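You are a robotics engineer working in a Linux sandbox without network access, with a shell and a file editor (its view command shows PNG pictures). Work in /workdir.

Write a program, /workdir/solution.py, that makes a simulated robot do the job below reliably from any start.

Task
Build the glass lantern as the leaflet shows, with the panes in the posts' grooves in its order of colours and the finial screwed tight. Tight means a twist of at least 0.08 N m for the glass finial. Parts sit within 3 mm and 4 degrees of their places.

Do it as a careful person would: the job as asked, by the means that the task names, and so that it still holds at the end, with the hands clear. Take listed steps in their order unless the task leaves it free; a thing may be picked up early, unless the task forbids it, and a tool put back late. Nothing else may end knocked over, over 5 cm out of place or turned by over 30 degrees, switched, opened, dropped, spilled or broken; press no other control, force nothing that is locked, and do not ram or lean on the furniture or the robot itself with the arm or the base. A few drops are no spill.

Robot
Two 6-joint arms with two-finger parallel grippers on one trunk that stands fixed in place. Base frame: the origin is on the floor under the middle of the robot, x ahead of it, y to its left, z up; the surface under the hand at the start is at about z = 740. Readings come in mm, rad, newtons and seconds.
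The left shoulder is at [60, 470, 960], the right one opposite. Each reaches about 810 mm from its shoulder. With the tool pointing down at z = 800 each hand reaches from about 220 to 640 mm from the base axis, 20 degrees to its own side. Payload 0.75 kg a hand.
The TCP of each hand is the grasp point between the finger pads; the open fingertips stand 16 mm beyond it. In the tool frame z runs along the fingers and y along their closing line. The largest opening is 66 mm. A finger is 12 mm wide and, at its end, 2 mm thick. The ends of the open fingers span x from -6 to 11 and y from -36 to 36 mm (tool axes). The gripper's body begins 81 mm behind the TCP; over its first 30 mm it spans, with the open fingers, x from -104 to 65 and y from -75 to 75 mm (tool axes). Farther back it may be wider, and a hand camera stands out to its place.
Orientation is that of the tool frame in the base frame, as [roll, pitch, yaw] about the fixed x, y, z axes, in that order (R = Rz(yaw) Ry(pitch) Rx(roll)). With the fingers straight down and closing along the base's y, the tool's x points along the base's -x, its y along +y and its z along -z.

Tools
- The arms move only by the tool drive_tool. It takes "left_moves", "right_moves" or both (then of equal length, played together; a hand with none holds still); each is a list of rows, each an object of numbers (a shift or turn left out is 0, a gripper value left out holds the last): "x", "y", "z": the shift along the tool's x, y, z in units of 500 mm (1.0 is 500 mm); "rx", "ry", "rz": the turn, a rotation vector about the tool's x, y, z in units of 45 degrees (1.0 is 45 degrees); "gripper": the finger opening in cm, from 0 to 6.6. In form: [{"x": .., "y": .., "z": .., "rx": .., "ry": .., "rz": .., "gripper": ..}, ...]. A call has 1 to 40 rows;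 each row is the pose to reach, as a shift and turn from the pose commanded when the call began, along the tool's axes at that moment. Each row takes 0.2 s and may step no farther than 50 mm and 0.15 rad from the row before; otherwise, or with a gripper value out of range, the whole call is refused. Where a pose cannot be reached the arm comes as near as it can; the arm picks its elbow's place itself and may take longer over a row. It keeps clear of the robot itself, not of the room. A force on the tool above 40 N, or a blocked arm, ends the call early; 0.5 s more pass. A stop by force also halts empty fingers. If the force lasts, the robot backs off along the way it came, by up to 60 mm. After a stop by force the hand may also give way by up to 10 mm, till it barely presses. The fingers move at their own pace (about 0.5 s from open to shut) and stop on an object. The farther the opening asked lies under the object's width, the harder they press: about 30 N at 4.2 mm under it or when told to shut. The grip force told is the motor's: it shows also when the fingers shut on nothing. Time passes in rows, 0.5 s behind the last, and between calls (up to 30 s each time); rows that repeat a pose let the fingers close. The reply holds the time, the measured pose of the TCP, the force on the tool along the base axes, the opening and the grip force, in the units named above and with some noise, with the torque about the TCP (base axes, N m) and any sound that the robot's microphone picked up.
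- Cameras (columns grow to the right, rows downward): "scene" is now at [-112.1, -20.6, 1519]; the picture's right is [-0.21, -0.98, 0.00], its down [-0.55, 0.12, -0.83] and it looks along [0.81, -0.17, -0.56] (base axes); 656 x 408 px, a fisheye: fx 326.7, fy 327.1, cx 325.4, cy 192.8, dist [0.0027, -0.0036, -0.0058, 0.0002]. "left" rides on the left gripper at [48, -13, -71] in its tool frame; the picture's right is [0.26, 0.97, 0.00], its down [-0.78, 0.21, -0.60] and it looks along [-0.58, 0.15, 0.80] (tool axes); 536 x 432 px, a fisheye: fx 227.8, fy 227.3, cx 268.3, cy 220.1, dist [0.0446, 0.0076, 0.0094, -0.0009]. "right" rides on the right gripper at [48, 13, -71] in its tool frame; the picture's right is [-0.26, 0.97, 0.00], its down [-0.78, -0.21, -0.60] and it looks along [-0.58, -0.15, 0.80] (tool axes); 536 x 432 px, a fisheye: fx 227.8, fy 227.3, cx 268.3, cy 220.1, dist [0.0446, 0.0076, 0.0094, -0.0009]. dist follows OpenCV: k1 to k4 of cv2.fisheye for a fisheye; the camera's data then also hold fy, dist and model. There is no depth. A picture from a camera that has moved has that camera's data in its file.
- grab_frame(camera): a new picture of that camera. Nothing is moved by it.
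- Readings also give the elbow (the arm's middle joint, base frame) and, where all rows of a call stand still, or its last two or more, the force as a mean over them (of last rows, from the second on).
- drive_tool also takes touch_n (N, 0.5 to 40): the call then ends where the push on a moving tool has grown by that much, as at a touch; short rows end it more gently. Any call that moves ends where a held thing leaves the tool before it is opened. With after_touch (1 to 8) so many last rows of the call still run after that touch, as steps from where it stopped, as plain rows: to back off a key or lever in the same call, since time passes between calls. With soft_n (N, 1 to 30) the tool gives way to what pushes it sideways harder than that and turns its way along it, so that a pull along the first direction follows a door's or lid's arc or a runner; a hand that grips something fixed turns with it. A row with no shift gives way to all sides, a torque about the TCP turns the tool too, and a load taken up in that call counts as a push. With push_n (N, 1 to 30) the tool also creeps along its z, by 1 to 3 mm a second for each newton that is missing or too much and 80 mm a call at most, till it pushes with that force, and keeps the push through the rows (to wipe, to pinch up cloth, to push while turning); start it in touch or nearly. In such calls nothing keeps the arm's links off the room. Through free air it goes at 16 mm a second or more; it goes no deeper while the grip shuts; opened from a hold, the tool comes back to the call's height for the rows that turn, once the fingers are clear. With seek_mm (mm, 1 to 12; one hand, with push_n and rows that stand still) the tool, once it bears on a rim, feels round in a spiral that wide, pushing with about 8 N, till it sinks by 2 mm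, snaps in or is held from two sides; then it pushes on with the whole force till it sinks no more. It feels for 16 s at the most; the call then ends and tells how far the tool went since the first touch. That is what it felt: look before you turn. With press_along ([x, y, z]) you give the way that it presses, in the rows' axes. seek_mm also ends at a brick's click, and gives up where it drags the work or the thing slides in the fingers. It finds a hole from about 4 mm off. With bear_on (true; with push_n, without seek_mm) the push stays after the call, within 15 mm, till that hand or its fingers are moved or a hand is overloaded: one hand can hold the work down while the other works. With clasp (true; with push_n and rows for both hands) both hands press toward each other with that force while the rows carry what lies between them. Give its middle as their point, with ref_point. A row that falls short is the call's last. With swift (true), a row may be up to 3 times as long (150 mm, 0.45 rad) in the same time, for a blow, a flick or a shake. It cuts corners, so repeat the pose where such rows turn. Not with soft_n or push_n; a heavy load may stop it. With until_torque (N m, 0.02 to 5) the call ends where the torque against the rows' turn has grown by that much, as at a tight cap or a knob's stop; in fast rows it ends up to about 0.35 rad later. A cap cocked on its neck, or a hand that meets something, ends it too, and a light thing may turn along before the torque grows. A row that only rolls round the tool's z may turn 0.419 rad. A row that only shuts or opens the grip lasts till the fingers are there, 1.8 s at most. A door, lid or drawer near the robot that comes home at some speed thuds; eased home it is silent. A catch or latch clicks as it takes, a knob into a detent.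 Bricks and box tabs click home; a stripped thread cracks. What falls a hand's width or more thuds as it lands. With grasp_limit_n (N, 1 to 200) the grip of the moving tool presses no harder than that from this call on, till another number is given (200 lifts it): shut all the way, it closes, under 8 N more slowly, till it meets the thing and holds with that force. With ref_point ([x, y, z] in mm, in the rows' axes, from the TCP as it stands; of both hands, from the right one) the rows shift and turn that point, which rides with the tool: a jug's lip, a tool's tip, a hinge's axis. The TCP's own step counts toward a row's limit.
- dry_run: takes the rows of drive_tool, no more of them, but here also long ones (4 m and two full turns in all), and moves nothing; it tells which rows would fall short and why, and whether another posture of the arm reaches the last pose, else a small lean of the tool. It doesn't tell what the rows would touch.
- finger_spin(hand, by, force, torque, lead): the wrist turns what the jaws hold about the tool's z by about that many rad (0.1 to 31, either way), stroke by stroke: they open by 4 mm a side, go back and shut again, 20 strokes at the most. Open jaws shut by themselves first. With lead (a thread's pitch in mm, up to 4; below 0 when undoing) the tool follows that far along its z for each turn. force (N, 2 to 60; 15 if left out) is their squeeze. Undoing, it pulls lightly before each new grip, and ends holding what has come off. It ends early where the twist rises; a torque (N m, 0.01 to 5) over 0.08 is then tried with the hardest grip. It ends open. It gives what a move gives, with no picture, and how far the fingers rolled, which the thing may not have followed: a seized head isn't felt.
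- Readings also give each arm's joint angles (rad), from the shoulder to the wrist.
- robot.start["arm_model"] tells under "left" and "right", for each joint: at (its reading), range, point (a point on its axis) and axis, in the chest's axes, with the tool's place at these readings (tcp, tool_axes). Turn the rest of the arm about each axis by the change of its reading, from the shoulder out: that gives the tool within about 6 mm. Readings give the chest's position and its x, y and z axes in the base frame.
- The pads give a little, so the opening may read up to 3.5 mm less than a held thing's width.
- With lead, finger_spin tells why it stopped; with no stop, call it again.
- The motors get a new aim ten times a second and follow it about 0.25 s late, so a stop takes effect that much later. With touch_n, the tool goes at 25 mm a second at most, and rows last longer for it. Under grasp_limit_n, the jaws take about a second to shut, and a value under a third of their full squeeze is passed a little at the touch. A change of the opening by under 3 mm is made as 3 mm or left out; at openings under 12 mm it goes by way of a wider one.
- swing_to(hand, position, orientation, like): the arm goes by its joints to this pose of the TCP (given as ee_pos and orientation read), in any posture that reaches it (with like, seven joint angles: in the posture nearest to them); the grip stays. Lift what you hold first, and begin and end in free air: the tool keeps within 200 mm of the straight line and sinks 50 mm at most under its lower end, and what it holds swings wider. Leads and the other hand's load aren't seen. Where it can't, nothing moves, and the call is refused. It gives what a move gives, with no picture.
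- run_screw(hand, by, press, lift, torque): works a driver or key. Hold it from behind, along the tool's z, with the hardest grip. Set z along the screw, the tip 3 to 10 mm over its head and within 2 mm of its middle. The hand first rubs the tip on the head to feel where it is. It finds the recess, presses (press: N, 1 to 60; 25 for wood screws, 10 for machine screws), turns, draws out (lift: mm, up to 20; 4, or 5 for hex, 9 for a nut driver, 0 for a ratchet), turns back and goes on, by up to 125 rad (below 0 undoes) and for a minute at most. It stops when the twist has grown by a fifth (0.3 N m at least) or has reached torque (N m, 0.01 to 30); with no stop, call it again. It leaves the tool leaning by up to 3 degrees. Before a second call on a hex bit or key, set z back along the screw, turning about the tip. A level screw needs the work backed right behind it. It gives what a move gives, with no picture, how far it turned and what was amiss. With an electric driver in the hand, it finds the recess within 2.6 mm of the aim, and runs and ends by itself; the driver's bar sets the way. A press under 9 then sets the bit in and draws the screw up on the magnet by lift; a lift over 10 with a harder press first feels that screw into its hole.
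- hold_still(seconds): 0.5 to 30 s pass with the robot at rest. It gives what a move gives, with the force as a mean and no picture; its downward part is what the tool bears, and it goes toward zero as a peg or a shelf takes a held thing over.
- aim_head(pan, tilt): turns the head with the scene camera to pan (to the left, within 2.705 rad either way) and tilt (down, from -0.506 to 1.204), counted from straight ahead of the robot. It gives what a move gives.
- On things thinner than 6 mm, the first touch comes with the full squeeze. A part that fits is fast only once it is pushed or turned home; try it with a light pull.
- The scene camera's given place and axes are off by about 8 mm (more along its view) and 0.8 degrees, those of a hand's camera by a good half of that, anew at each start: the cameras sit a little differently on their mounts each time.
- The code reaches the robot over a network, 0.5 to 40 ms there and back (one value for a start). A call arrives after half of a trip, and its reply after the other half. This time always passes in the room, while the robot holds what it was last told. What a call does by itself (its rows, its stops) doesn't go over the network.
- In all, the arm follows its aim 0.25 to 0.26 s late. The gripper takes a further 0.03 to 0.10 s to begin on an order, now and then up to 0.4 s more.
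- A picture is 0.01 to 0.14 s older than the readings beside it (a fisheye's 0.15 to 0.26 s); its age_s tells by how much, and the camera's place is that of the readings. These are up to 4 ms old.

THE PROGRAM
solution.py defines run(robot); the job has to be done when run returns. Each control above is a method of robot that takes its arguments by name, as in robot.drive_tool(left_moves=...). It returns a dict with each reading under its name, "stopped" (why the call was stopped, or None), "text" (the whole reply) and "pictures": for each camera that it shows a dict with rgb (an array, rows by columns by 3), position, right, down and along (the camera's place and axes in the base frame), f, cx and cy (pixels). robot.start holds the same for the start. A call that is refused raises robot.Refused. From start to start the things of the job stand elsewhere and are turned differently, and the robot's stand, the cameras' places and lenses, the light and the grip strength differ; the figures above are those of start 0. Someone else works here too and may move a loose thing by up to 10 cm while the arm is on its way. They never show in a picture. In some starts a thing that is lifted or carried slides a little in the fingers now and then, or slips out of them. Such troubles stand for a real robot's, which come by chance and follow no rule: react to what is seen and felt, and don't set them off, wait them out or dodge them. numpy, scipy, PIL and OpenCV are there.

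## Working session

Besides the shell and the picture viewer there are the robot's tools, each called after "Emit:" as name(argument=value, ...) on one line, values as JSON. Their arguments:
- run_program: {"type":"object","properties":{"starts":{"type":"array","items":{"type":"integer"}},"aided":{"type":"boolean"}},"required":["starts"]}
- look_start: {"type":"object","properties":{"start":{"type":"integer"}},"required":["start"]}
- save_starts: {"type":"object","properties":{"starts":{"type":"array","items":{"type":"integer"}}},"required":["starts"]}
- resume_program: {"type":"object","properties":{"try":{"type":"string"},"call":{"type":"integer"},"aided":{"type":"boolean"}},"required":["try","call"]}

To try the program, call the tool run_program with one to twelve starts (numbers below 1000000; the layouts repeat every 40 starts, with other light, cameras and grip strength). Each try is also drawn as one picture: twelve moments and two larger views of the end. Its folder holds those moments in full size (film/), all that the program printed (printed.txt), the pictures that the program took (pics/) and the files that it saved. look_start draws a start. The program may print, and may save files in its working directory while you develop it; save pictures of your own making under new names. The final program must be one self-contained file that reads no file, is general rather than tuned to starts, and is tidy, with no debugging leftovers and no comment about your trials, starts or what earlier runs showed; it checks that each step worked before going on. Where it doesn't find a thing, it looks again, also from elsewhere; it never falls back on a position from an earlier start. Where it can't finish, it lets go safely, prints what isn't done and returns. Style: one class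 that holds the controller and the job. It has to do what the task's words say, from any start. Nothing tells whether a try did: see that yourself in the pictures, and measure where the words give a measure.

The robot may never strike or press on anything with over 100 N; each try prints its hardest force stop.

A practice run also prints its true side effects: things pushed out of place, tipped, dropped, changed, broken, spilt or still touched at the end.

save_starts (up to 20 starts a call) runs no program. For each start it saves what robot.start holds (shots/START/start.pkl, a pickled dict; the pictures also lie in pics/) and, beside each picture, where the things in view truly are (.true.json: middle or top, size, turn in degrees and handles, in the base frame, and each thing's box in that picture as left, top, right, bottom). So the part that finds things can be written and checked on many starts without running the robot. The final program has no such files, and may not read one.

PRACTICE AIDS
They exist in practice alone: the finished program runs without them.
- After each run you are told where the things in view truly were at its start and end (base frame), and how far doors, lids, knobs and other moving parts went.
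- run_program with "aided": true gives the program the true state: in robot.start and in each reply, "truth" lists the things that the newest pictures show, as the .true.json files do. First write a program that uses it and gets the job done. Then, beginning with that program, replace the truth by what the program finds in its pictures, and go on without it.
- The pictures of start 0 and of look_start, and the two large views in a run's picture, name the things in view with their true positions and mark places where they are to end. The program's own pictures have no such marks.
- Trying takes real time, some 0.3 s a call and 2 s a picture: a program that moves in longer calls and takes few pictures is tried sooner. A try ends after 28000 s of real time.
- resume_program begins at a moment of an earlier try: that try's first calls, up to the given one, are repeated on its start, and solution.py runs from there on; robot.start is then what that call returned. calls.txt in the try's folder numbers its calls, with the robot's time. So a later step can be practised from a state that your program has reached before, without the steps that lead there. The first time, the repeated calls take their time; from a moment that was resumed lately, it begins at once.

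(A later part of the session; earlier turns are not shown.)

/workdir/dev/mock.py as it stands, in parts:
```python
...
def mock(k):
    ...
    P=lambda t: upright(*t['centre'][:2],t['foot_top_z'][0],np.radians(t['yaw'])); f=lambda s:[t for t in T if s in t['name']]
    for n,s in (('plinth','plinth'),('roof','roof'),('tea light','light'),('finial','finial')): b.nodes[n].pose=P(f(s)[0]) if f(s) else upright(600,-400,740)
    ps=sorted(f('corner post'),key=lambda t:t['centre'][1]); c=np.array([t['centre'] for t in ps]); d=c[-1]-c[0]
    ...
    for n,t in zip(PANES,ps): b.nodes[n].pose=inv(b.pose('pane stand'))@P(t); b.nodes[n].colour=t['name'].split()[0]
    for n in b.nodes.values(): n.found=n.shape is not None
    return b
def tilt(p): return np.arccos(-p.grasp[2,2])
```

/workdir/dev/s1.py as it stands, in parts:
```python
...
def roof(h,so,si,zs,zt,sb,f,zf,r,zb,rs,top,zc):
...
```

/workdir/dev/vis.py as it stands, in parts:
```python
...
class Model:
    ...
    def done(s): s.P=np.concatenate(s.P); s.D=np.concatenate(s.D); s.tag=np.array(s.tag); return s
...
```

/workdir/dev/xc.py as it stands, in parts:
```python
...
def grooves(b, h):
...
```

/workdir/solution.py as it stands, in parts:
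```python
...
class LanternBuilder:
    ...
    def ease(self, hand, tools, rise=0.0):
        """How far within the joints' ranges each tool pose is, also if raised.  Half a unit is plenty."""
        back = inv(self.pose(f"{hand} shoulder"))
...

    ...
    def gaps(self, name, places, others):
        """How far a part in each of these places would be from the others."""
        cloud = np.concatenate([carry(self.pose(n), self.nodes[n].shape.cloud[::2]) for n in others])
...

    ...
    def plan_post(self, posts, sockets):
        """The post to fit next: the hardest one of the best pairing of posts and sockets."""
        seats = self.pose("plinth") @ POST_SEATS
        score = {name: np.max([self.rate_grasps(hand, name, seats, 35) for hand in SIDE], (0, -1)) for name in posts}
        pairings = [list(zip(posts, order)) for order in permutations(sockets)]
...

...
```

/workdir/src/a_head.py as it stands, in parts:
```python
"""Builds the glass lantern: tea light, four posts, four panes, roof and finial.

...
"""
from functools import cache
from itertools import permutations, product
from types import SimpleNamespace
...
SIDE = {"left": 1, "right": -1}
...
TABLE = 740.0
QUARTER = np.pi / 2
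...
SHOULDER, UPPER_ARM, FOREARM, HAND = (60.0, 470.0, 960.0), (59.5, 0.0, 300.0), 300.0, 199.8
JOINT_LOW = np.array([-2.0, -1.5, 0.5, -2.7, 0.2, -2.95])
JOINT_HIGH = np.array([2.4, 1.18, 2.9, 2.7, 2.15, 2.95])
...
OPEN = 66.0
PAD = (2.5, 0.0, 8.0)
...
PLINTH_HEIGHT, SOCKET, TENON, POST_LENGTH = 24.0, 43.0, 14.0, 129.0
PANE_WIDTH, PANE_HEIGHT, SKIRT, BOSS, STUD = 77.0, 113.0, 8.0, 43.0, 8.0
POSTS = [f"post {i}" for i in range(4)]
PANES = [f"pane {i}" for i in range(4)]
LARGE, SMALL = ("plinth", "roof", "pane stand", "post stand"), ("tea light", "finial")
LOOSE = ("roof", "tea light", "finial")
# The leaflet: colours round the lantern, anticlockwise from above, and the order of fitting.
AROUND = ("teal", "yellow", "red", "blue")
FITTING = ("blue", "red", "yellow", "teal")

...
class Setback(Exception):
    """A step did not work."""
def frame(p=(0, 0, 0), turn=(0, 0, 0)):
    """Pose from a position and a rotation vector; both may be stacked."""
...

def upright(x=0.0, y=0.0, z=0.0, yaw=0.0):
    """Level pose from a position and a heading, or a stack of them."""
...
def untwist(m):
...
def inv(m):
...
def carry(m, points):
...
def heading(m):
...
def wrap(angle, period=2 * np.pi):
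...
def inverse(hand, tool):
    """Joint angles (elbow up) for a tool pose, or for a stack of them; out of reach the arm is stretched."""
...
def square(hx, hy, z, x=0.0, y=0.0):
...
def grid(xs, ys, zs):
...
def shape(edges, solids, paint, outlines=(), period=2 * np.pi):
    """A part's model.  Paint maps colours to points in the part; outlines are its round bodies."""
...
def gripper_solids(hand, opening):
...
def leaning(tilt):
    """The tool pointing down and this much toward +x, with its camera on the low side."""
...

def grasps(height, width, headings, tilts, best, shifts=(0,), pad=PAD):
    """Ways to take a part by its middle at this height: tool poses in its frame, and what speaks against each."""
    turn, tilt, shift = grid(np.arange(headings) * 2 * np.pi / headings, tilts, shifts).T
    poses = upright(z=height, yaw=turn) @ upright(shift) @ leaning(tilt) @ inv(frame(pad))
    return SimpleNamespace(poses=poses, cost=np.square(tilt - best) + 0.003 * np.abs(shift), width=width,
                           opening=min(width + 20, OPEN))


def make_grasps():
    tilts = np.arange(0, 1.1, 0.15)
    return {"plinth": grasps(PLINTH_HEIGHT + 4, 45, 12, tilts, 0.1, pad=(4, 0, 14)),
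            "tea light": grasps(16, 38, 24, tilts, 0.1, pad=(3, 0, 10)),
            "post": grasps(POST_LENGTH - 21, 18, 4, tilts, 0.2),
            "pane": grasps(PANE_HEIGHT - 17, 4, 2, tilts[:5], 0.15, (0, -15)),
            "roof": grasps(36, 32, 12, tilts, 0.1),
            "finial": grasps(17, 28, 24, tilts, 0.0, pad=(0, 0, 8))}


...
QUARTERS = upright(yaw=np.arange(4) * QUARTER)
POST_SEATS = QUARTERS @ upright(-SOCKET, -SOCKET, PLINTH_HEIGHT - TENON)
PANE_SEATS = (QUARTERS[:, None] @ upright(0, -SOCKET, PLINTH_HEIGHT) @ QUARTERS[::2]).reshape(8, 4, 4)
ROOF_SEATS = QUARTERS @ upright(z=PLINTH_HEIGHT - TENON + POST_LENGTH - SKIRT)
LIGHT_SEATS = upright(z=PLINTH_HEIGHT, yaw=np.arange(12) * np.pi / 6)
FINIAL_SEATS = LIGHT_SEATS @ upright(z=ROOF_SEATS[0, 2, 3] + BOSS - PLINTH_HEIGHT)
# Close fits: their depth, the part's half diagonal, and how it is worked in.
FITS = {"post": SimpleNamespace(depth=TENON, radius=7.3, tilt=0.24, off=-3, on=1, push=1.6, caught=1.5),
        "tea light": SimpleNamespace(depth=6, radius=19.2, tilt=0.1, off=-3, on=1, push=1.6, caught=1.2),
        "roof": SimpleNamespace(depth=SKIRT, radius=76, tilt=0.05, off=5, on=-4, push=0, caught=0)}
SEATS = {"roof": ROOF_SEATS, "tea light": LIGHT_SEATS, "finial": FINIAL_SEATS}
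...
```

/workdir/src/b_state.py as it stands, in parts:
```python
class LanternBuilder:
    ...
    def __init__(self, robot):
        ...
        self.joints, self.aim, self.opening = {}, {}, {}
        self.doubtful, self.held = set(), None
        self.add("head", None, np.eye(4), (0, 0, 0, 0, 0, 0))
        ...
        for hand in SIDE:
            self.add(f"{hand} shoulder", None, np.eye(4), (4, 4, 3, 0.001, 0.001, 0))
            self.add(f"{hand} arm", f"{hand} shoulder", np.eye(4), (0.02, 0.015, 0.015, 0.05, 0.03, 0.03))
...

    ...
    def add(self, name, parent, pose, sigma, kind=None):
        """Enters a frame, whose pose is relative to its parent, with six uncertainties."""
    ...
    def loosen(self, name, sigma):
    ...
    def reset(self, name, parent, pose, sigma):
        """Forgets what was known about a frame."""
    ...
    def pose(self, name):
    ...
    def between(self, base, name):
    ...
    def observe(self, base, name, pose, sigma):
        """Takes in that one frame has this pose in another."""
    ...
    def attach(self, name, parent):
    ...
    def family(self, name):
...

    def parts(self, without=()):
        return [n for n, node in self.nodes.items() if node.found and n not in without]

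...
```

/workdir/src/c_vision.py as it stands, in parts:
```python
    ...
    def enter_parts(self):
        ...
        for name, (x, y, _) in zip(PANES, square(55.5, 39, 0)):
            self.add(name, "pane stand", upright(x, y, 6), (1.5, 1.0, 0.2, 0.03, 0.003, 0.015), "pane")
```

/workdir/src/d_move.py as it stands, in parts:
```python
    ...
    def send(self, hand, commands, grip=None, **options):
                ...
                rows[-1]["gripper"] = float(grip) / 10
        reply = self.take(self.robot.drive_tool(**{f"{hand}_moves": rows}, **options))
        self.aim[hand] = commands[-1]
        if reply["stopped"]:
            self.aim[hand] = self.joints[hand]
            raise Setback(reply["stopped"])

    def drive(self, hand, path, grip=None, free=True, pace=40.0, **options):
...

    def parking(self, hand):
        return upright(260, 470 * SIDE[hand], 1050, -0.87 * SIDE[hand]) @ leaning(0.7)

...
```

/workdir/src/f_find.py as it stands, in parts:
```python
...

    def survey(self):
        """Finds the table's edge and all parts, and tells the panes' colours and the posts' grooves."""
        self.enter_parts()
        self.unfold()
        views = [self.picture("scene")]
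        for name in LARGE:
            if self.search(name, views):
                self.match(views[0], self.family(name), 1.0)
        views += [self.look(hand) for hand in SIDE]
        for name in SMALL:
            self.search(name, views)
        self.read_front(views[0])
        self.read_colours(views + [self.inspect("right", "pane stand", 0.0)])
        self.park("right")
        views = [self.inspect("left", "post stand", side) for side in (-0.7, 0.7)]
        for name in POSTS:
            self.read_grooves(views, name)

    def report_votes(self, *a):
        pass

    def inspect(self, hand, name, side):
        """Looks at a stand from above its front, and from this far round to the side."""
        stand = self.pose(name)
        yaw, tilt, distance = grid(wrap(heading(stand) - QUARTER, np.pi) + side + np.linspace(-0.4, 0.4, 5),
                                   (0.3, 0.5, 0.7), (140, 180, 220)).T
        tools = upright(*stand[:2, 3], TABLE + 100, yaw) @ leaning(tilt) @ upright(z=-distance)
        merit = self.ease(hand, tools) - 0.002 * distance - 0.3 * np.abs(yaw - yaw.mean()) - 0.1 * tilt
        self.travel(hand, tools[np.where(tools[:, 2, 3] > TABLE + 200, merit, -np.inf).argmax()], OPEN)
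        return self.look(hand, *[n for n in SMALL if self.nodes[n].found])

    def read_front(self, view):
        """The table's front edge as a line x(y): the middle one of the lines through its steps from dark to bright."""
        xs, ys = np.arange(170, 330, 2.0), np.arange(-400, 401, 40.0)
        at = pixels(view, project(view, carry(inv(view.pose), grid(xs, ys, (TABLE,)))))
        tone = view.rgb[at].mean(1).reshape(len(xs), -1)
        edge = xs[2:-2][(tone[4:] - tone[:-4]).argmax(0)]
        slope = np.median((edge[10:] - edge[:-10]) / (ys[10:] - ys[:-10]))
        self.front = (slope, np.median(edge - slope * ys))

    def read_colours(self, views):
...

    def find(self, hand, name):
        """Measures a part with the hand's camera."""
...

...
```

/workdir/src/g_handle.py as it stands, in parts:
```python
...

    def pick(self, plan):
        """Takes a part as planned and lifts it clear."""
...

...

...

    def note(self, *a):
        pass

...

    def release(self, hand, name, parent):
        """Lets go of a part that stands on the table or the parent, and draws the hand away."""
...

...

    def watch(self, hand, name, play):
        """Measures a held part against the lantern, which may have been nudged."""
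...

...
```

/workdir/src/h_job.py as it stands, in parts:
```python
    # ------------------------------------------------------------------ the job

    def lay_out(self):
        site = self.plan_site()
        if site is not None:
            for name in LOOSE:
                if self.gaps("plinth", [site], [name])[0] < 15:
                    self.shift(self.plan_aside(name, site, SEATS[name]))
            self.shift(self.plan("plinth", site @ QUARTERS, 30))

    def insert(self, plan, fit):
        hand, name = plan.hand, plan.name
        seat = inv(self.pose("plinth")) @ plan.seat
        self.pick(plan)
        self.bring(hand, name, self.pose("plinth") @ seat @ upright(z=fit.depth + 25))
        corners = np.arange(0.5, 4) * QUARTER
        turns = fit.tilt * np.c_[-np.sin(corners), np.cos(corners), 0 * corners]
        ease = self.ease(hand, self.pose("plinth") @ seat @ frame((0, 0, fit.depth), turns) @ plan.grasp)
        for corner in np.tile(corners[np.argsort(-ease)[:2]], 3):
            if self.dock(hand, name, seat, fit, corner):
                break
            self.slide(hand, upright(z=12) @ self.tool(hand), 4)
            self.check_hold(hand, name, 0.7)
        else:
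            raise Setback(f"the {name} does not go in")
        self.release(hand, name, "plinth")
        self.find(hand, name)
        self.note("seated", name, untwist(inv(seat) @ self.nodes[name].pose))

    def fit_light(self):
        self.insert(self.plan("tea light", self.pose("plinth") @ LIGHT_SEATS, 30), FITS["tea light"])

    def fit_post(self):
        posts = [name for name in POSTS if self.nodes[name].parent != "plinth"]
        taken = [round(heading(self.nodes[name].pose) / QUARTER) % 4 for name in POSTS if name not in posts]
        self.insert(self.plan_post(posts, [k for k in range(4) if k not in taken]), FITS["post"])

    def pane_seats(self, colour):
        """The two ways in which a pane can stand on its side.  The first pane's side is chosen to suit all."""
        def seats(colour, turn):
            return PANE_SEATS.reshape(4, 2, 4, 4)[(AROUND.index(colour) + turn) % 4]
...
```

View /workdir/tmp/m.png

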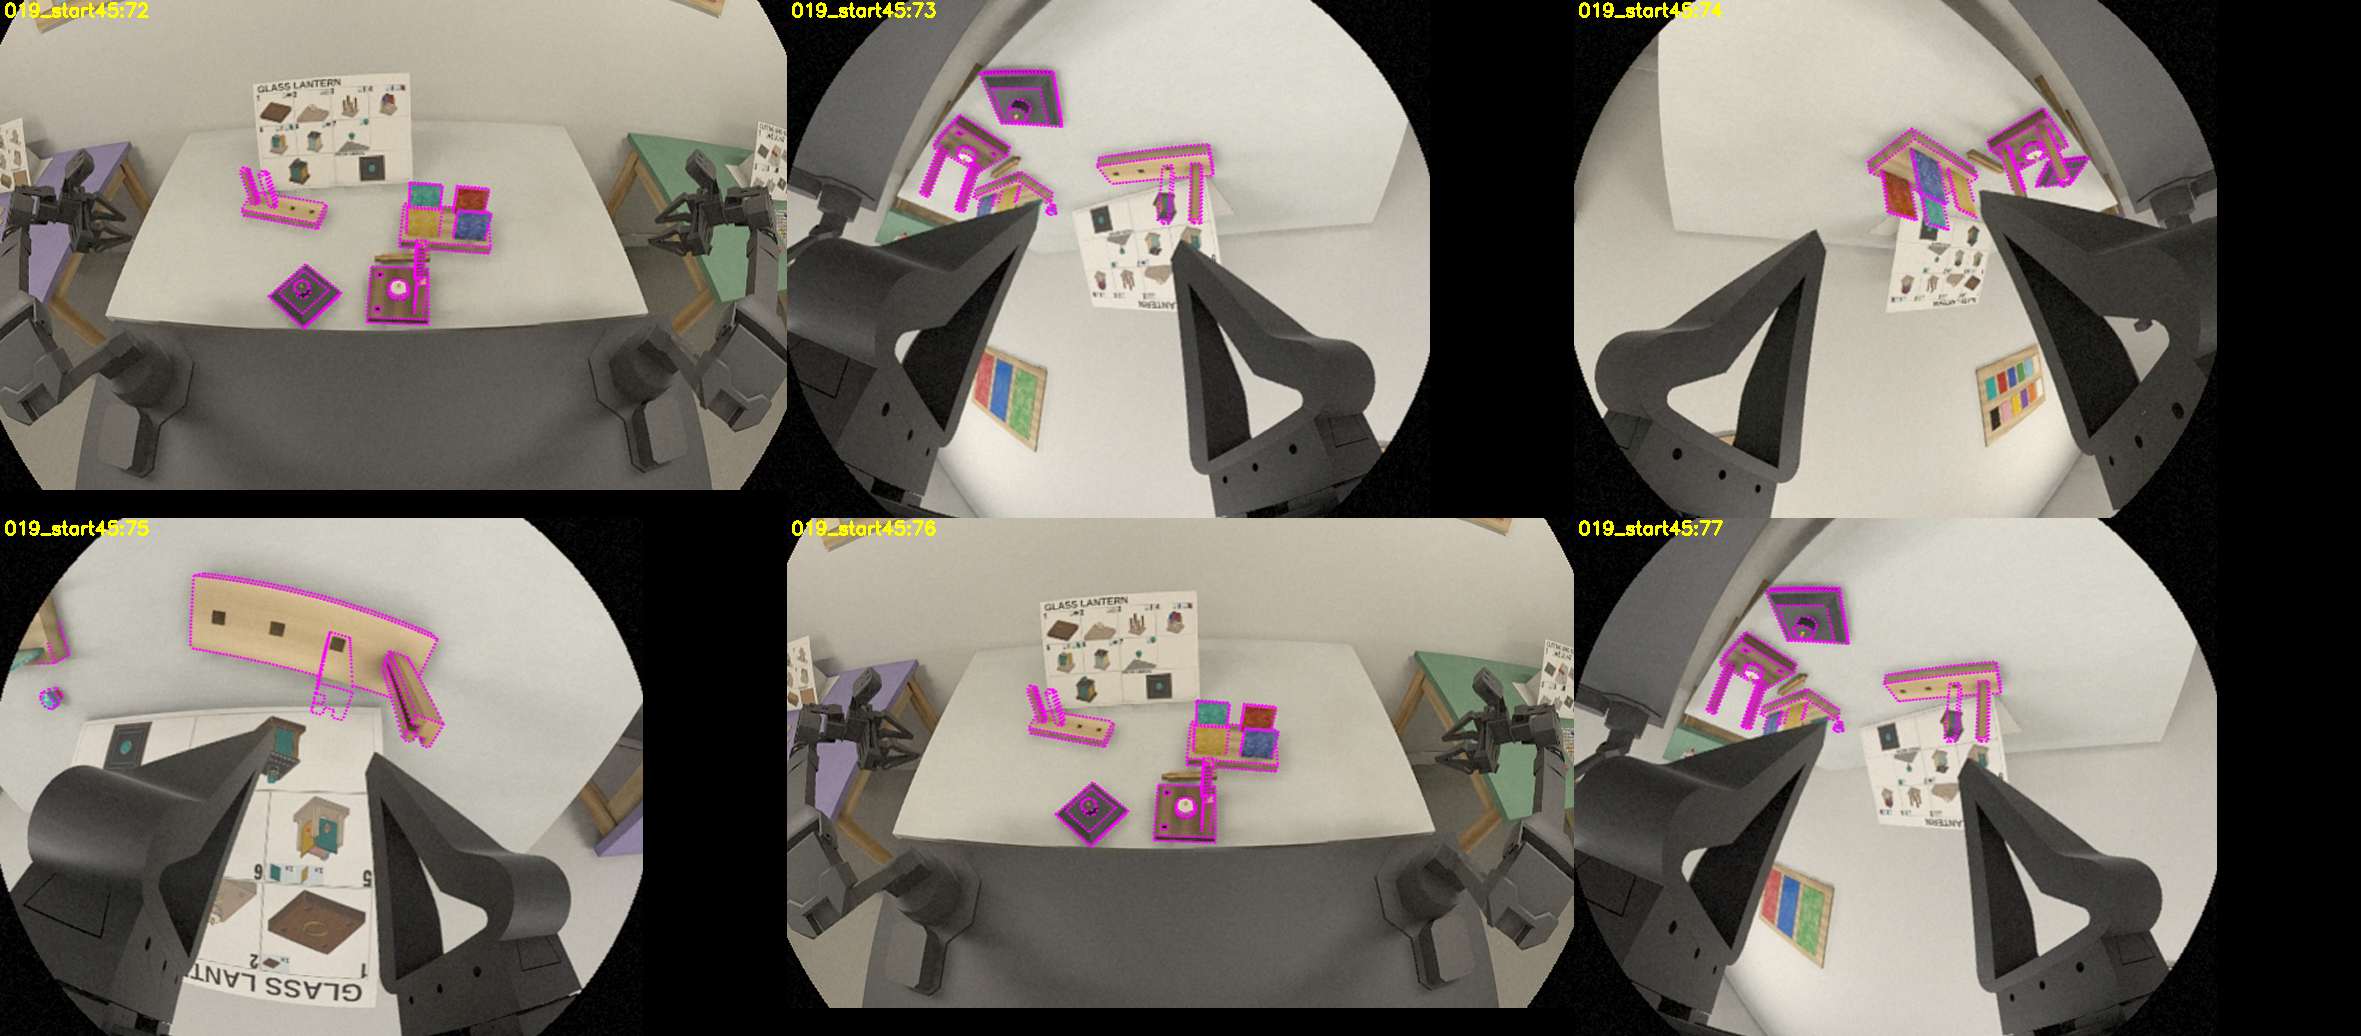

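```bash
cd /workdir; cp -r src tmp/src_ctx4; python - <<'EOF'
def sub(p,*pairs):
    s=open(p).read()
    for a,b in pairs:
        assert s.count(a)==1,(p,a,s.count(a)); s=s.replace(a,b)
    open(p,'w').write(s)
sub('src/a_head.py',
('''SKIRT, BOSS, STUD = 77.0, 113.0, 8.0, 43.0, 8.0
''','''SKIRT, BOSS, STUD = 77.0, 113.0, 8.0, 43.0, 8.0
# The finial: its height on the roof when home, the thread's length, the twist to reach (N m), half a wrist stroke.
FINIAL_HOME, THREAD, TWIST, STROKE = 45.5, 6.5, 0.15, 2.8
'''),
('''def grasps(height, width, headings, tilts, best, shifts=(0,), pad=PAD):
    """Ways to take a part by its middle at this height: tool poses in its frame, and what speaks against each."""
    turn, tilt, shift = grid(np.arange(headings) * 2 * np.pi / headings, tilts, shifts).T
    poses = upright(z=height, yaw=turn) @ upright(shift) @ leaning(tilt) @ inv(frame(pad))
    return SimpleNamespace(poses=poses, cost=np.square(tilt - best) + 0.003 * np.abs(shift), width=width,
                           opening=min(width + 20, OPEN))
''','''def grasps(height, width, headings, tilts, best, shifts=(0,), pad=PAD):
    """Ways to take a part by its middle at this height: tool poses in its frame, and what speaks against each."""
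    turn, tilt, shift = grid(np.arange(headings) * 2 * np.pi / headings, tilts, shifts).T
    poses = upright(z=height, yaw=turn) @ upright(shift) @ leaning(tilt) @ inv(frame(pad))
    return SimpleNamespace(poses=poses, cost=np.square(tilt - best) + 0.003 * np.abs(shift), width=width,
                           opening=min(width + 20, OPEN) if width else OPEN)


def held_at(options, places):
    """The same grasps about each of several places in a part."""
    return SimpleNamespace(poses=(places[:, None] @ options.poses).reshape(-1, 4, 4), cost=np.tile(options.cost, len(places)),
                           width=options.width, opening=options.opening)
'''),
('''            "finial": grasps(17, 28, 24, tilts, 0.0, pad=(0, 0, 8))}''',
'''            "finial": grasps(17, 28, 24, tilts, 0.0, pad=(0, 0, 8)),
            "screwing": grasps(17, 28, 24, (0,), 0.0, pad=(0, 0, 8)),
            "pulling": grasps(55, 4, 1, tilts[3:6], 0.5, (-22,)),
            "pushing": grasps(13, 0, 1, tilts[2:6], 0.4, (-5,), pad=(-2, 0, 17))}'''),
('''FINIAL_SEATS = LIGHT_SEATS @ upright(z=ROOF_SEATS[0, 2, 3] + BOSS - PLINTH_HEIGHT)''','''FINIAL_SEATS = LIGHT_SEATS @ upright(z=ROOF_SEATS[0, 2, 3] + FINIAL_HOME - PLINTH_HEIGHT)'''),
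('from functools import cache\n','from contextlib import contextmanager\nfrom functools import cache\n'),
)
sub('src/b_state.py',
("self.doubtful, self.held = set(), None","self.doubtful, self.seated, self.held, self.last_view = set(), set(), None, None\n        self.front, self.turn, self.pulls = None, 0, 0"),
('''    def parts(self, without=()):''','''    @contextmanager
    def imagine(self, name, pose):
        """Lets a part be elsewhere for the length of a thought."""
        node = self.nodes[name]
        kept, node.pose = node.pose, pose
        try:
            yield
        finally:
            node.pose = kept

    def parts(self, without=()):'''))
sub('src/c_vision.py',
('''(1.5, 1.0, 0.2, 0.03, 0.003, 0.015), "pane")
''','''(1.5, 1.0, 0.2, 0.03, 0.003, 0.015), "pane")
        for name, kind in PLACES.items():
            self.add(name, None, np.eye(4), np.zeros(6), kind)
'''))
sub('src/a_head.py',
('''LOOSE = ("roof", "tea light", "finial")
''','''LOOSE = ("roof", "tea light", "finial")
# Places on the table that are kept free, and for what.
PLACES = {"site": "plinth", "stand's home": "pane stand", "stand's goal": "pane stand"}
'''))
sub('src/d_move.py',
('''        reply = self.take(self.robot.drive_tool(**{f"{hand}_moves": rows}, **options))
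        self.aim[hand] = commands[-1]
        if reply["stopped"]:
            self.aim[hand] = self.joints[hand]
            raise Setback(reply["stopped"])
''','''        stop = self.play(hand, rows, commands[-1], **options)
        if stop:
            raise Setback(stop)

    def play(self, hand, rows, end, **options):
        stop = self.take(self.robot.drive_tool(**{f"{hand}_moves": rows}, **options))["stopped"]
        self.aim[hand] = self.joints[hand] if stop else end
        return stop

    def roll(self, hand, angle, step, **options):
        """Turns the wrist alone toward an angle, counted clockwise from above.  Tells if a twist stopped it."""
        sign = -SIDE[hand]
        turn = np.clip(angle - sign * self.aim[hand][5], -36 * step, 36 * step)
        turns = np.r_[np.linspace(0, turn, 2 + int(abs(turn) / step))[1:], turn, turn]
        rows = [{"rz": float(t / (np.pi / 4))} for t in turns]
        stop = self.play(hand, rows, self.aim[hand] + sign * turn * np.eye(6)[5], **options)
        if stop and "torque" not in stop:
            raise Setback(stop)
        return bool(stop)
'''),
('''    def parking(self, hand):''','''    def rise_clear(self, hand):
        """Draws the hand straight up until it is free."""
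        room = self.room(hand)
        bodies = gripper_solids(hand, self.opening[hand]) + room.load
        for height in range(20, 160, 15):
            end = upright(z=height) @ self.tool(hand)
            if self.clearance(hand, self.angles(hand, end), room.cloud, bodies) > 12:
                break
        self.slide(hand, end, 6)

    def parking(self, hand):'''))
EOF
cat > src/e_plan.py <<'EOF'
    # ------------------------------------------------------------------ planning

    def ease(self, hand, tools, rise=0.0):
        """How far within the joints' ranges each tool pose is, also if raised.  Half a unit is plenty."""
        back = inv(self.pose(f"{hand} shoulder"))
        q = np.array([inverse(hand, back @ upright(z=z) @ tools) for z in {0.0, rise}])
        return np.minimum((np.minimum(q - JOINT_LOW, JOINT_HIGH - q) * (3, 4, 1, 3, 1.5, 3)).min((0, -1)), 0.55)

    def rate_grasps(self, hand, name, seats, rise, options=None):
        """How good each grasp is for taking a part from where it is to each of the seats; -1 if out of reach."""
        options = options or self.nodes[name].grasps
        ease = np.minimum(self.ease(hand, self.pose(name) @ options.poses, 35),
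                          self.ease(hand, seats[..., None, :, :] @ options.poses, rise))
        return np.where(ease > 0.03, ease - 0.6 * options.cost, -1)

    def plan(self, name, seats, rise, finish=None, base=None, bonus=0.0, options=None, without=()):
        """The best hand, grasp and seat (on the base) with room for the gripper at both ends; None if there is none."""
        options, hands, places = options or self.nodes[name].grasps, list(SIDE), self.pose(base) @ seats
        scores = np.array([self.rate_grasps(hand, name, places, rise, options) for hand in hands])
        turns = Rotation.from_matrix(places[:, :3, :3] @ self.pose(name)[:3, :3].T).magnitude()
        merit = np.where(scores > -1, scores + (bonus - 0.01 * turns)[:, None], -np.inf)
        cloud = self.room("left", [*self.family(name), *without]).cloud

        def has_room(hand, tool):
            return self.clearance(hand, self.angles(hand, tool), cloud, gripper_solids(hand, options.opening)) > 4

        for _ in range(400):
            i, j, k = np.unravel_index(merit.argmax(), merit.shape)
            hand, grasp = hands[i], options.poses[k]
            if merit[i, j, k] == -np.inf:
                break
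            if not has_room(hand, self.pose(name) @ grasp):
                merit[i, :, k] = -np.inf
            elif has_room(hand, places[j] @ grasp):
                return SimpleNamespace(name=name, hand=hand, grasp=grasp, options=options, seat=seats[j],
                                       finish=finish, score=scores[i, j, k])
            merit[i, j, k] = -np.inf
        return None

    def gaps(self, name, places, others):
        """How far a part in each of these places would be from the others."""
        cloud = np.concatenate([carry(self.pose(n), self.nodes[n].shape.cloud[::2]) for n in others])
        half = np.abs(self.nodes[name].shape.cloud[:, :2]).max(0)
        own = np.array([(np.abs((cloud - m[:3, 3]) @ m[:3, :2]) - half).max(1).min() for m in places])
        for n in others:
            half = np.abs(self.nodes[n].shape.cloud[:, :2]).max(0)
            own = np.minimum(own, (np.abs(carry(inv(self.pose(n)), places[:, :3, 3])[:, :2]) - half).max(1))
        return own

    def on_table(self, name, places):
        corners = carry(places, square(*np.abs(self.nodes[name].shape.cloud[:, :2]).max(0), 0))
        return (corners[..., 0] > np.polyval(self.front, corners[..., 1])).all(1)

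    def choose_stand_place(self):
        """Where the pane stand should be for its panes, and the small parts behind it, to be in reach."""
        stand, home = self.pose("pane stand"), self.pose("stand's home")

        def reach(name):
            plan = self.plan(name, self.pose(name)[None], 35, without=PANES if name == "finial" else ())
            return plan.score if plan else -1

        behind = [n for n in SMALL if self.nodes[n].parent is None and self.pose(n)[0, 3] > home[0, 3]
                  and self.gaps("pane stand", stand[None], [n])[0] < 120 and reach(n) < -0.2]
        panes = [n for n in PANES if self.nodes[n].parent == "pane stand"]
        way = np.arctan2(*(self.pose("right shoulder")[:2, 3] + np.multiply(SHOULDER[:2], (1, -1)) - stand[:2, 3])[::-1])
        length, turn = grid((35, 70, 105, 140), way + np.array([0, -0.4, 0.4])).T
        places = upright(length * np.cos(turn), length * np.sin(turn)) @ stand
        places = places[self.on_table("pane stand", places) & (self.gaps("pane stand", places, ["post stand"]) > 15)]
        places, merits = np.r_[[stand], places], []
        for place in places:
            with self.imagine("pane stand", place):
                scores = [self.rate_grasps("right", n, self.pose(n)[None], 35).max() for n in panes]
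                merits.append(min(0.4, *scores, *(reach(n) + 0.4 for n in behind)))
            if merits[0] > 0.25 - 0.07 * self.pulls:
                return stand
        return places[np.argmax(merits - 0.0005 * np.linalg.norm((places - stand)[:, :2, 3], axis=1))]

    def choose_site(self):
        """Where the plinth should stand for both arms to build on it."""
        x, y, yaw = grid(np.arange(290, 420, 12), np.arange(-120, 80, 12), np.arange(9) * QUARTER / 9).T
        sites = upright(x, y, TABLE, yaw)
        sites = np.r_[[self.pose("plinth")], sites[self.on_table("plinth", sites)]]

        def loss(name, seats, rise, hand):
            return np.square(0.55 - self.rate_grasps(hand, name, sites[:, None] @ seats, rise).max(-1))

        posts = [loss(name, POST_SEATS, 35, "left") for name in POSTS]
        with self.imagine("pane stand", self.pose("stand's goal")):
            panes = [loss(self.pane(c), PANE_SEATS, 125, "right").reshape(-1, 4, 2).min(2) for c in AROUND]
        total = 0.5 * np.min([sum(posts[i][:, k] for i, k in enumerate(order)) for order in permutations(range(4))], 0)
        total += np.min([sum(panes[i][:, (i + k) % 4] for i in range(4)) for k in range(4)], 0)
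        total += 3 * np.square(0.55 - np.maximum(*(self.ease(hand, sites @ upright(z=205) @ leaning(0)) for hand in SIDE)))
        total += 0.1 * np.clip(15 - self.gaps("plinth", sites, ["post stand", "stand's home", "stand's goal"]), 0, None)
        total[1:] += 0.1 + 0.08 * sum(self.gaps("plinth", sites[1:], [n]) < 15 for n in LOOSE if self.nodes[n].parent is None)
        return sites[total.argmin()]

    def plan_lay_out(self):
        """The next move that sets the table up for building, if any."""
        if not self.pulls:
            self.nodes["stand's home"].pose = self.pose("pane stand")
        goal = self.nodes["stand's goal"].pose = self.choose_stand_place()
        site = self.nodes["site"].pose = self.choose_site()
        pull, move = not np.allclose(goal, self.pose("pane stand")), not np.allclose(site, self.pose("plinth"))
        plans = []
        for name in LOOSE:
            if self.nodes[name].parent is None and (
                    self.gaps("plinth", site[None], [name])[0] < (45 if name == "finial" else 15 if move else 0)
                    or pull and self.gaps("pane stand", goal[None], [name])[0] < 25):
                plans.append(self.plan_aside(name))
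        if move:
            plans.append(self.plan("plinth", site @ QUARTERS, 30, self.set_down))
        if pull:
            edges = np.array([self.nodes[n].pose @ upright(yaw=np.pi * ((self.nodes[n].pose[0, 3] > 0) == (self.nodes[n].pose[0, 0] > 0)))
                              for n in PANES if self.nodes[n].parent == "pane stand"])
            plans.append(self.plan("pane stand", goal[None], 35, self.drag, options=held_at(self.grasps["pulling"], edges)))
        return next(filter(None, plans), None)

    def plan_return(self):
        """A push that takes the pane stand back to where it stood, if it is far from there."""
        way = untwist(self.between("pane stand", "stand's home"))
        if not self.pulls or np.linalg.norm(way[:2]) < 25 and abs(way[5]) < 0.25:
            return None
        faces = QUARTERS @ upright((-108, -60, -108, -60))
        faces = faces[[(faces[:, :2, 0] @ way[:2]).argmax()]]
        return self.plan("pane stand", self.pose("stand's home")[None], 35, self.drag, options=held_at(self.grasps["pushing"], faces))

    def plan_aside(self, name):
        """Takes a loose part to a free place from where it can well be fitted."""
        x, y, yaw = grid(np.arange(280, 510, 25), np.arange(-400, 401, 25), np.arange(4) * QUARTER).T
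        places = upright(x, y, TABLE, yaw)
        gaps = np.minimum(self.gaps(name, places, [*self.parts([name]), *PLACES]), self.gaps(name, places, ["site"]) - 45)
        keep = self.on_table(name, upright(-15) @ places) & (gaps > 20)
        steep = self.nodes[name].grasps.poses[self.nodes[name].grasps.cost < 0.02]
        seats = self.pose("site") @ SEATS[name][:, None]
        use = np.max([np.minimum(self.ease(hand, places[keep, None] @ steep).max(1), self.ease(hand, seats @ steep).max())
                      for hand in SIDE], 0)
        return self.plan(name, places[keep], 30, self.set_down, bonus=2 * use + 0.005 * np.minimum(gaps[keep], 50))

    def plan_loose(self, name):
        """Fits the tea light, the roof or the finial, by way of a better place if need be."""
        finish, options = (self.start_thread, self.grasps["screwing"]) if name == "finial" else (self.insert, None)
        plan = self.plan(name, SEATS[name], 30, finish, "plinth", options=options)
        return plan if plan and plan.score > 0.15 else self.plan_aside(name) or plan

    def socket(self, post):
        return np.linalg.norm(POST_SEATS[:, :2, 3] - self.nodes[post].pose[:2, 3], axis=1).argmin()

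    def is_fitted(self, post):
        return post in self.seated and abs(wrap(heading(self.nodes[post].pose) - self.socket(post) * QUARTER)) < 0.7

    def plan_post(self):
        """The post to fit next: the hardest one of the best pairing of posts and sockets.

        One that cannot be turned the right way in one go is first set in a socket any way round."""
        posts = [n for n in POSTS if not self.is_fitted(n)]
        posts = [n for n in posts if n in self.seated][:1] or posts
        sockets = sorted(set(range(4)) - {self.socket(n) for n in POSTS if n in self.seated and n not in posts})
        seats = self.pose("plinth") @ POST_SEATS
        score = {name: np.max([self.rate_grasps(hand, name, seats, 35) for hand in SIDE], (0, -1)) for name in posts}
        pairings = [list(zip(posts, order)) for order in permutations(sockets)]
        for pairs in sorted(pairings, key=lambda pairs: sum((0.55 - score[name][k]) ** 2 for name, k in pairs)):
            for name, k in sorted(pairs, key=lambda pair: score[pair[0]][pair[1]]):
                plan = self.plan(name, POST_SEATS[[k]], 35, self.insert, "plinth")
                if plan and plan.score > max(min(score[name][k] - 0.1, 0.3), 0.1):
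                    return plan
        seats = (POST_SEATS[sockets, None] @ QUARTERS).reshape(-1, 4, 4)
        return next(filter(None, (self.plan(name, seats, 35, self.insert, "plinth") for name in posts)), None)

    def pane(self, colour):
        return next(name for name in PANES if self.nodes[name].colour == colour)

    def plan_pane(self):
        """The next pane in the leaflet's order.  The first one's side is chosen to suit them all."""
        def plan_for(colour, turn):
            seats = PANE_SEATS.reshape(4, 2, 4, 4)[(AROUND.index(colour) + turn) % 4]
            return self.plan(self.pane(colour), seats, 125, self.glaze, "plinth")

        def loss(turn):
            return sum((0.55 - plan.score) ** 2 if plan else 9 for plan in (plan_for(c, turn) for c in AROUND))

        if not self.seated & set(PANES):
            self.turn = min(range(4), key=loss)
        return plan_for(next(c for c in FITTING if self.pane(c) not in self.seated), self.turn)

    def next_plan(self):
        """What to take next and what to do with it, in the leaflet's order; None if it is out of reach."""
        if not self.seated & set(POSTS) and (plan := self.plan_lay_out()):
            return plan
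        self.nodes["site"].pose = self.pose("plinth")
        if "tea light" not in self.seated:
            return self.plan_loose("tea light")
        if not all(map(self.is_fitted, POSTS)):
            return self.plan_post()
        if not self.seated >= set(PANES):
            return self.plan_pane()
        if self.nodes["finial"].parent == "roof":
            return self.plan("finial", self.pose("finial")[None], 30, self.tighten, options=self.grasps["screwing"])
        finial = self.plan_loose("finial")
        if finial and finial.finish == self.set_down:
            return finial
        return self.plan_return() or (finial if "roof" in self.seated else self.plan_loose("roof"))

EOF
python - <<'EOF'
def sub(p,*pairs):
    s=open(p).read()
    for a,b in pairs:
        assert s.count(a)==1,(p,a,s.count(a)); s=s.replace(a,b)
    open(p,'w').write(s)
s=open('/workdir/src/g_handle.py').read()
i=s.index('    def pick(self, plan):'); j=s.index('    def note(self')
s=s[:i]+'''    def take_hold(self, plan):
        """Brings the fingers to a part as planned, by sight, and closes them on it."""
        hand, name, options = plan.hand, plan.name, plan.options

        def goal(height):
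            return upright(z=height) @ self.pose(name) @ plan.grasp

        self.call_in(hand)
        self.travel(hand, goal(35) @ upright(z=-50), options.opening)
        view = self.find(hand, name)
        if name in POSTS and self.read_grooves([view], name):
            raise Setback(f"the grooves of {name} face another way")
        self.slide(hand, goal(32), 10)
        self.find(hand, name)
        self.slide(hand, goal(0), 10)
        for _ in range(3):
            self.find(hand, name)
            if np.abs((self.tool(hand) - goal(0))[:3, 3]).max() < 1.5:
                break
            self.slide(hand, goal(0))
        self.note("pick", name, untwist(inv(goal(0)) @ self.tool(hand)))
        if options.width:
            self.clasp(hand, name, options.width)

    def clasp(self, hand, name, width):
        self.grip(hand, 0)
        self.note("width", self.opening[hand], self.reading[f"{hand}_grip_force"])
        if not width - 4 < self.opening[hand] < width + 2:
            raise Setback(f"the fingers did not close on the {name}")

    def lift(self, plan):
        """Lifts the part between the fingers clear, unless it is in the air already."""
        hand, name = plan.hand, plan.name
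        if not self.held:
            plan.origin = self.nodes[name].parent, self.nodes[name].pose
            self.held = plan
            self.seated.discard(name)
            self.attach(name, f"{hand} tool")
            self.loosen(name, (1, 1, 0.5, 0.015, 0.015, 0.02))
            self.slide(hand, upright(z=125 if name in PANES and plan.origin[0] == "plinth" else 35) @ self.tool(hand), 5)
            self.check_hold(hand, name, 1.5)

'''+s[j:]
i=s.index('    def release(self'); j=s.index('    def watch(self')
s=s[:i]+'''    def release(self, plan, parent):
        """Lets go of a part that stands on the table or the parent, and draws the hand away."""
        self.attach(plan.name, parent)
        self.held = None
        self.grip(plan.hand, plan.options.opening)
        self.loosen(plan.name, (1, 1, 1.5, 0.02, 0.02, 0.02))
        self.slide(plan.hand, upright(z=35) @ self.tool(plan.hand), 6)

    def ground(self, name):
        """Takes in that a part rests on the table."""
        x, y, yaw = *self.pose(name)[:2, 3], heading(self.pose(name))
        self.observe(None, name, upright(x, y, TABLE, yaw), (1e3, 1e3, 0.2, 0.001, 0.001, 1e3))

    def set_down(self, plan):
        """Carries a part to another place on the table."""
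        hand, name = plan.hand, plan.name
        self.lift(plan)
        self.bring(hand, name, upright(z=25) @ plan.seat)
        self.steer(hand, name, [upright(z=4) @ plan.seat], 10)
        self.steer(hand, name, [upright(z=-3) @ plan.seat], free=False)
        self.release(plan, None)
        self.ground(name)
        self.find(hand, name)

    def drag(self, plan):
        """Slides the pane stand over the table: pulled by a pane, or pushed with the fingertips."""
        hand, name = plan.hand, plan.name
        if not self.pulls:
            self.nodes["stand's home"].pose = self.pose(name)
        self.pulls += bool(plan.options.width)
        self.attach(name, f"{hand} tool")
        try:
            self.steer(hand, name, [plan.seat], 4, free=False, touch_n=25)
        finally:
            self.attach(name, None)
            self.loosen(name, (5, 5, 5, 0.03, 0.03, 0.08))
            self.ground(name)
        self.grip(hand, plan.options.opening)
        self.slide(hand, upright(z=15) @ self.tool(hand) @ upright(z=-50), 8)
        self.find(hand, name)

'''+s[j:]
s+='''
    def settle(self, plan):
        """Lets go of a part in its seat and checks it there."""
        self.release(plan, "plinth")
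        self.find(plan.hand, plan.name)
        miss = self.miss(plan.name, plan.seat)
        self.note("seated", plan.name, miss)
        if miss[2] > 3 or np.hypot(*miss[:2]) > 4:
            raise Setback(f"the {plan.name} is not in its seat")
        self.seated.add(plan.name)
        self.reset(plan.name, "plinth", plan.seat, (0.7, 0.7, 0.3, 0.015, 0.015, 0.02))

    def insert(self, plan):
        """Sets the tea light, a post or the roof in its seat."""
        hand, name, seat = plan.hand, plan.name, plan.seat
        fit = FITS["post" if name in POSTS else name]
        self.lift(plan)
        self.bring(hand, name, self.pose("plinth") @ seat @ upright(z=fit.depth + 25))
        corners = np.arange(0.5, 4) * QUARTER
        turns = fit.tilt * np.c_[-np.sin(corners), np.cos(corners), 0 * corners]
        ease = self.ease(hand, self.pose("plinth") @ seat @ frame((0, 0, fit.depth), turns) @ plan.grasp)
        for corner in np.tile(corners[np.argsort(-ease)[:2]], 3):
            if self.dock(hand, name, seat, fit, corner):
                return self.settle(plan)
            self.slide(hand, upright(z=12) @ self.tool(hand), 4)
            self.check_hold(hand, name, 0.7)
        raise Setback(f"the {name} does not go in")

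    def glaze(self, plan):
        """Sets a pane between two posts."""
        hand, name, seat = plan.hand, plan.name, plan.seat
        above, sides = seat @ upright(z=POST_LENGTH - TENON + 25), np.array([1, -1])
        self.lift(plan)
        self.bring(hand, name, self.pose("plinth") @ above)
        ease = self.ease(hand, self.pose("plinth") @ seat @ frame((0, 0, 125), np.outer(sides, (0, 0.2, 0))) @ plan.grasp)
        for side in np.tile(sides[np.argsort(-ease)], 2):
            self.note("side", side)
            self.straighten_posts()
            if self.thread(hand, name, seat, side):
                self.straighten_posts()
                return self.settle(plan)
            self.steer(hand, name, [self.pose("plinth") @ above], 6)
        raise Setback(f"the {self.nodes[name].colour} pane does not go in")

    def straighten_posts(self):
        """Takes in that the posts right themselves when let be."""
        for name in POSTS:
            self.reset(name, "plinth", POST_SEATS[self.socket(name)], (0.5, 0.5, 0.2, 0.008, 0.008, 0.02))

    def finial_offset(self, hand):
        """Measures how far the finial is from its home on the roof."""
        self.loosen("roof", (0.5, 0.5, 0.3, 0.003, 0.003, 0.01))
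        self.loosen("finial", (0.3, 0.3, 0.7, 0.005, 0.005, 0))
        self.find(hand, "roof", "finial")
        offset = self.between("roof", "finial")[:3, 3] - (0, 0, FINIAL_HOME)
        self.note("finial", offset, self.between("plinth", "roof")[:3, 3])
        return offset

    def screw(self, hand, step):
        """Bears lightly on the finial and turns it by one stroke.  Tells if the twist stopped that."""
        tool = self.tool(hand)
        self.slide(hand, self.pushing(hand, tool, tool[:3, 3], (0, 0, -3.0)), free=False)
        return self.roll(hand, STROKE, step, until_torque=TWIST)

    def start_thread(self, plan):
        """Sets the finial on the stud and turns it, and lets go only when it has taken."""
        hand, name = plan.hand, plan.name

        def lower(height, step, **options):
            self.steer(hand, name, [self.pose("roof") @ upright(z=FINIAL_HOME + height, yaw=heading(self.between("roof", name)))],
                       step, **options)
            return self.finial_offset(hand)

        self.lift(plan)
        self.bring(hand, name, self.pose("plinth") @ plan.seat @ upright(z=35))
        self.roll(hand, -STROKE, 0.4)
        for _ in range(4):
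            for height in (28, THREAD + 10, THREAD + 4):
                lower(height, 4)
            if np.hypot(*lower(THREAD - 1, 1, free=False)[:2]) < 2.5:
                self.screw(hand, 0.16)
                offset = self.finial_offset(hand)
                if np.hypot(*offset[:2]) < 2 and offset[2] < THREAD + 0.5:
                    self.attach(name, "roof")
                    self.held = None
                    return self.tighten(plan)
                self.roll(hand, -STROKE, 0.16)
        raise Setback("the finial does not take the thread")

    def tighten(self, plan):
        """Screws the finial on until the twist stops two strokes running, the second a slow one."""
        hand, name, stops = plan.hand, plan.name, 0
        for _ in range(14):
            self.grip(hand, plan.options.opening)
            self.roll(hand, -STROKE, 0.4)
            for _ in range(2):
                self.finial_offset(hand)
                yaw = heading(self.tool(hand) @ inv(plan.options.poses[0]))
                goal = upright(*self.pose(name)[:3, 3], yaw) @ plan.options.poses[0]
                if np.abs((self.tool(hand) - goal)[:3, 3]).max() < 1.5:
                    break
                self.slide(hand, goal)
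            self.clasp(hand, name, plan.options.width)
            stops = stops + 1 if self.screw(hand, 0.04 if stops else 0.16) else 0
            self.loosen("plinth", (0.3, 0.3, 0, 0, 0, 0.04 if stops else 0.003))
            if stops == 2:
                self.release(plan, "roof")
                if self.finial_offset(hand)[2] > 2.5:
                    raise Setback("the finial is stuck above its seat")
                return self.seated.add(name)
        raise Setback("the finial does not get tight")

'''
open('/workdir/src/g_handle.py','w').write(s)
s=open('/workdir/src/f_find.py').read()
i=s.index('    def survey(self'); j=s.index('    def read_front(self')
s=s[:i]+'''    def survey(self):
        """Finds the table's edge and all parts, and tells the panes' colours and the posts' grooves."""
        views = [self.picture("scene")]
        self.read_front(views[0])
        for name in LARGE:
            if self.search(name, views):
                self.match(views[0], self.family(name), 1.0)
        views += [self.look(hand) for hand in SIDE]
        for name in LARGE + SMALL:
            if not self.nodes[name].found:
                self.locate(name, views)
        self.read_colours(views + [self.inspect("right", "pane stand", 0.0)])
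        views = [self.inspect("left", "post stand", side) for side in (-0.7, 0.7)]
        for name in POSTS:
            self.read_grooves(views, name)

    def report_votes(self, *a):
        pass

    def peer(self, hand, point, towards):
        """Looks down at a point on the table, roughly along a heading."""
        yaw, tilt, distance = grid(towards + np.linspace(-0.4, 0.4, 5), (0.3, 0.5, 0.7), (140, 180, 220)).T
        tools = upright(*point, TABLE + 100, yaw) @ leaning(tilt) @ upright(z=-distance)
        merit = self.ease(hand, tools) - 0.002 * distance - 0.3 * np.abs(yaw - towards) - 0.1 * tilt
        self.call_in(hand)
        self.travel(hand, tools[np.where(tools[:, 2, 3] > TABLE + 200, merit, -np.inf).argmax()])
        return self.look(hand, *[n for n in SMALL if self.nodes[n].found and self.nodes[n].parent is None])

    def inspect(self, hand, name, side):
        """Looks at a stand from above its front, and from this far round to the side."""
        stand = self.pose(name)
        view = self.peer(hand, stand[:2, 3], wrap(heading(stand) - QUARTER, np.pi) + side)
        if not view.seen[name]:
            self.doubtful.add(name)
            raise Setback(f"the {name} is not seen where it should be")
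        return view

    def locate(self, name, views):
        """Searches for a part in these pictures, then in more from all over the table."""
        spots = [(600, -250), (600, 250), (380, 200), (380, -200), (620, -30), (620, 30)]
        while not self.search(name, views):
            if not spots:
                raise Setback(f"the {name} cannot be found")
            x, y = spots.pop(0)
            hand = "left" if y > 0 else "right"
            views.append(self.peer(hand, (x, y), np.arctan2(y - SIDE[hand] * SHOULDER[1], x - SHOULDER[0])))

'''+s[j:]
i=s.index('    def find(self')
s=s[:i]+'''    def find(self, hand, *names):
        """Measures parts with the hand's camera."""
        view = self.last_view = self.look(hand, *names)
        for name in names:
            if not view.seen[name]:
                self.doubtful.add(name)
                raise Setback(f"the {name} is not seen where it should be")
        return view

    def review(self):
        """Looks the table over afresh, with both arms aside, and searches for what is not where it was."""
        loose = [n for n in LARGE + SMALL if self.nodes[n].parent is None]
        views = [self.look(camera, *[n for n in loose if self.nodes[n].found]) for camera in ("scene", *SIDE)]
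        for name in loose:
            seen = [view.seen.get(name) for view in views]
            if name in self.doubtful or seen.count(True) < seen.count(False):
                self.locate(name, views + [self.last_view] * (name in self.doubtful and self.last_view is not None))
        self.doubtful.clear()

'''
open('/workdir/src/f_find.py','w').write(s)
open('/workdir/src/h_job.py','w').write('''    # ------------------------------------------------------------------ the job

    def recover(self):
        """Gets the hands clear after a setback and finds out where things are now."""
        plan = self.held
        if plan and self.grip(plan.hand, 0) < plan.options.width - 3:
            self.held = None
            self.note("DROP", plan.name, self.pose(plan.name)[:3, 3])
            self.reset(plan.name, *plan.origin, (2, 2, 0.5, 0.02, 0.02, 0.03))
            self.doubtful.add(plan.name)
        for hand in SIDE:
            if not self.is_parked(hand):
                if not (self.held and self.held.hand == hand):
                    self.grip(hand, min(self.opening[hand] + 20, OPEN))
                self.rise_clear(hand)
                self.park(hand)
        self.review()

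    def step(self):
        """Takes the next part and does with it what is planned."""
        plan = self.held or self.next_plan()
        if plan is None:
            raise Setback("the next part is out of reach")
        self.note("PLAN", plan.name, plan.finish.__name__, plan.hand, plan.score, np.arccos(np.clip(-plan.grasp[2, 2], -1, 1)), plan.seat[:3, 3])
        if not self.held:
            self.take_hold(plan)
        plan.finish(plan)

    def persist(self, action):
        """Does something, and tries again after setbacks.  Tells whether it got done."""
        for attempt in range(5):
            try:
                if attempt:
                    self.recover()
                action()
                return True
            except (Setback, self.robot.Refused) as trouble:
                self.note("SETBACK", trouble)
                print(f"Setback: {trouble}")
        return False

    def build(self):
        self.enter_parts()
        going = self.persist(self.unfold) and self.persist(self.survey)
        for _ in range(40):
            if going and "finial" not in self.seated:
                going = self.persist(self.step)
        self.persist(self.recover)
        missing = [n for n in ("tea light", *POSTS, *PANES, "roof", "finial") if n not in self.seated]
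        print("Not done: " + ", ".join(missing) if missing else "The lantern is built.")
''')
EOF
cat > dev/p3.py <<'EOF'
from mock import *
import lay
ims=[]
def sim(k,verbose=True):
    b=mock(k); o=f'{k:2d} '; t0=time.time()
    for i in range(30):
        p=b.next_plan()
        if p is None: o+='NONE!!'; break
        f=p.finish.__name__; n=p.name
        tag={'set_down':n[:3]+'>','drag':'DRAG'}.get(f,n[0].upper()+' ' if n in LOOSE else '')
        o+=f'{tag}{p.hand[0]}{tilt(p)*10:.0f}:{p.score*100:.0f}'
        if f=='drag': o+='(%.0f,%.0f)'%tuple((p.seat-b.pose(n))[:2,3]); b.pulls+=bool(p.options.width)
        if n=='plinth': o+='(%.0f,%.0f)'%tuple(p.seat[:2,3])
        o+=' '
        if f in('set_down','drag'): b.nodes[n].pose=p.seat@upright(*np.random.normal(size=2)*1.5,0,np.random.normal()*.01)
        else: b.nodes[n].parent,b.nodes[n].pose='plinth',p.seat; b.seated.add(n)
        if n=='finial' and f!='set_down': break
    return o+f' {time.time()-t0:.0f}s'
if __name__=='__main__':
    from multiprocessing import Pool
    with Pool(2) as P:
        for o in P.imap(sim,map(int,sys.argv[1:]) if sys.argv[1:] else range(40)): print(o)
EOF
sed -i 's/np.arccos(-p.grasp\[2,2\])/np.arccos(np.clip(-p.grasp[2,2],-1,1))/; s/n.found=n.shape is not None/n.found=n.shape is not None\n    for n in PLACES: b.nodes[n].found=False/; s/upright(600,-400,740)/upright(620,-100,740)/' dev/mock.py
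cd dev; export OMP_NUM_THREADS=1 OPENBLAS_NUM_THREADS=1; time python p3.py
```

```text
multiprocessing.pool.RemoteTraceback: 
"""
Traceback (most recent call last):
  File "/workdir/dev/p3.py", line 7, in sim
    p=b.next_plan()
  File "src", line 1128, in next_plan
  File "src", line 1042, in plan_lay_out
  File "src", line 1007, in choose_stand_place
TypeError: grid() missing 1 required positional argument: 'zs'
"""

The above exception was the direct cause of the following exception:

Traceback (most recent call last):
  File "/workdir/dev/p3.py", line 22, in <module>
    for o in P.imap(sim,map(int,sys.argv[1:]) if sys.argv[1:] else range(40)): print(o)
             ~~~~~~^^^^^^^^^^^^^^^^^^^^^^^^^^^^^^^^^^^^^^^^^^^^^^^^^^^^^^^^^^
TypeError: grid() missing 1 required positional argument: 'zs'

real	0m0.365s
user	0m0.268s
sys	0m0.057s
```

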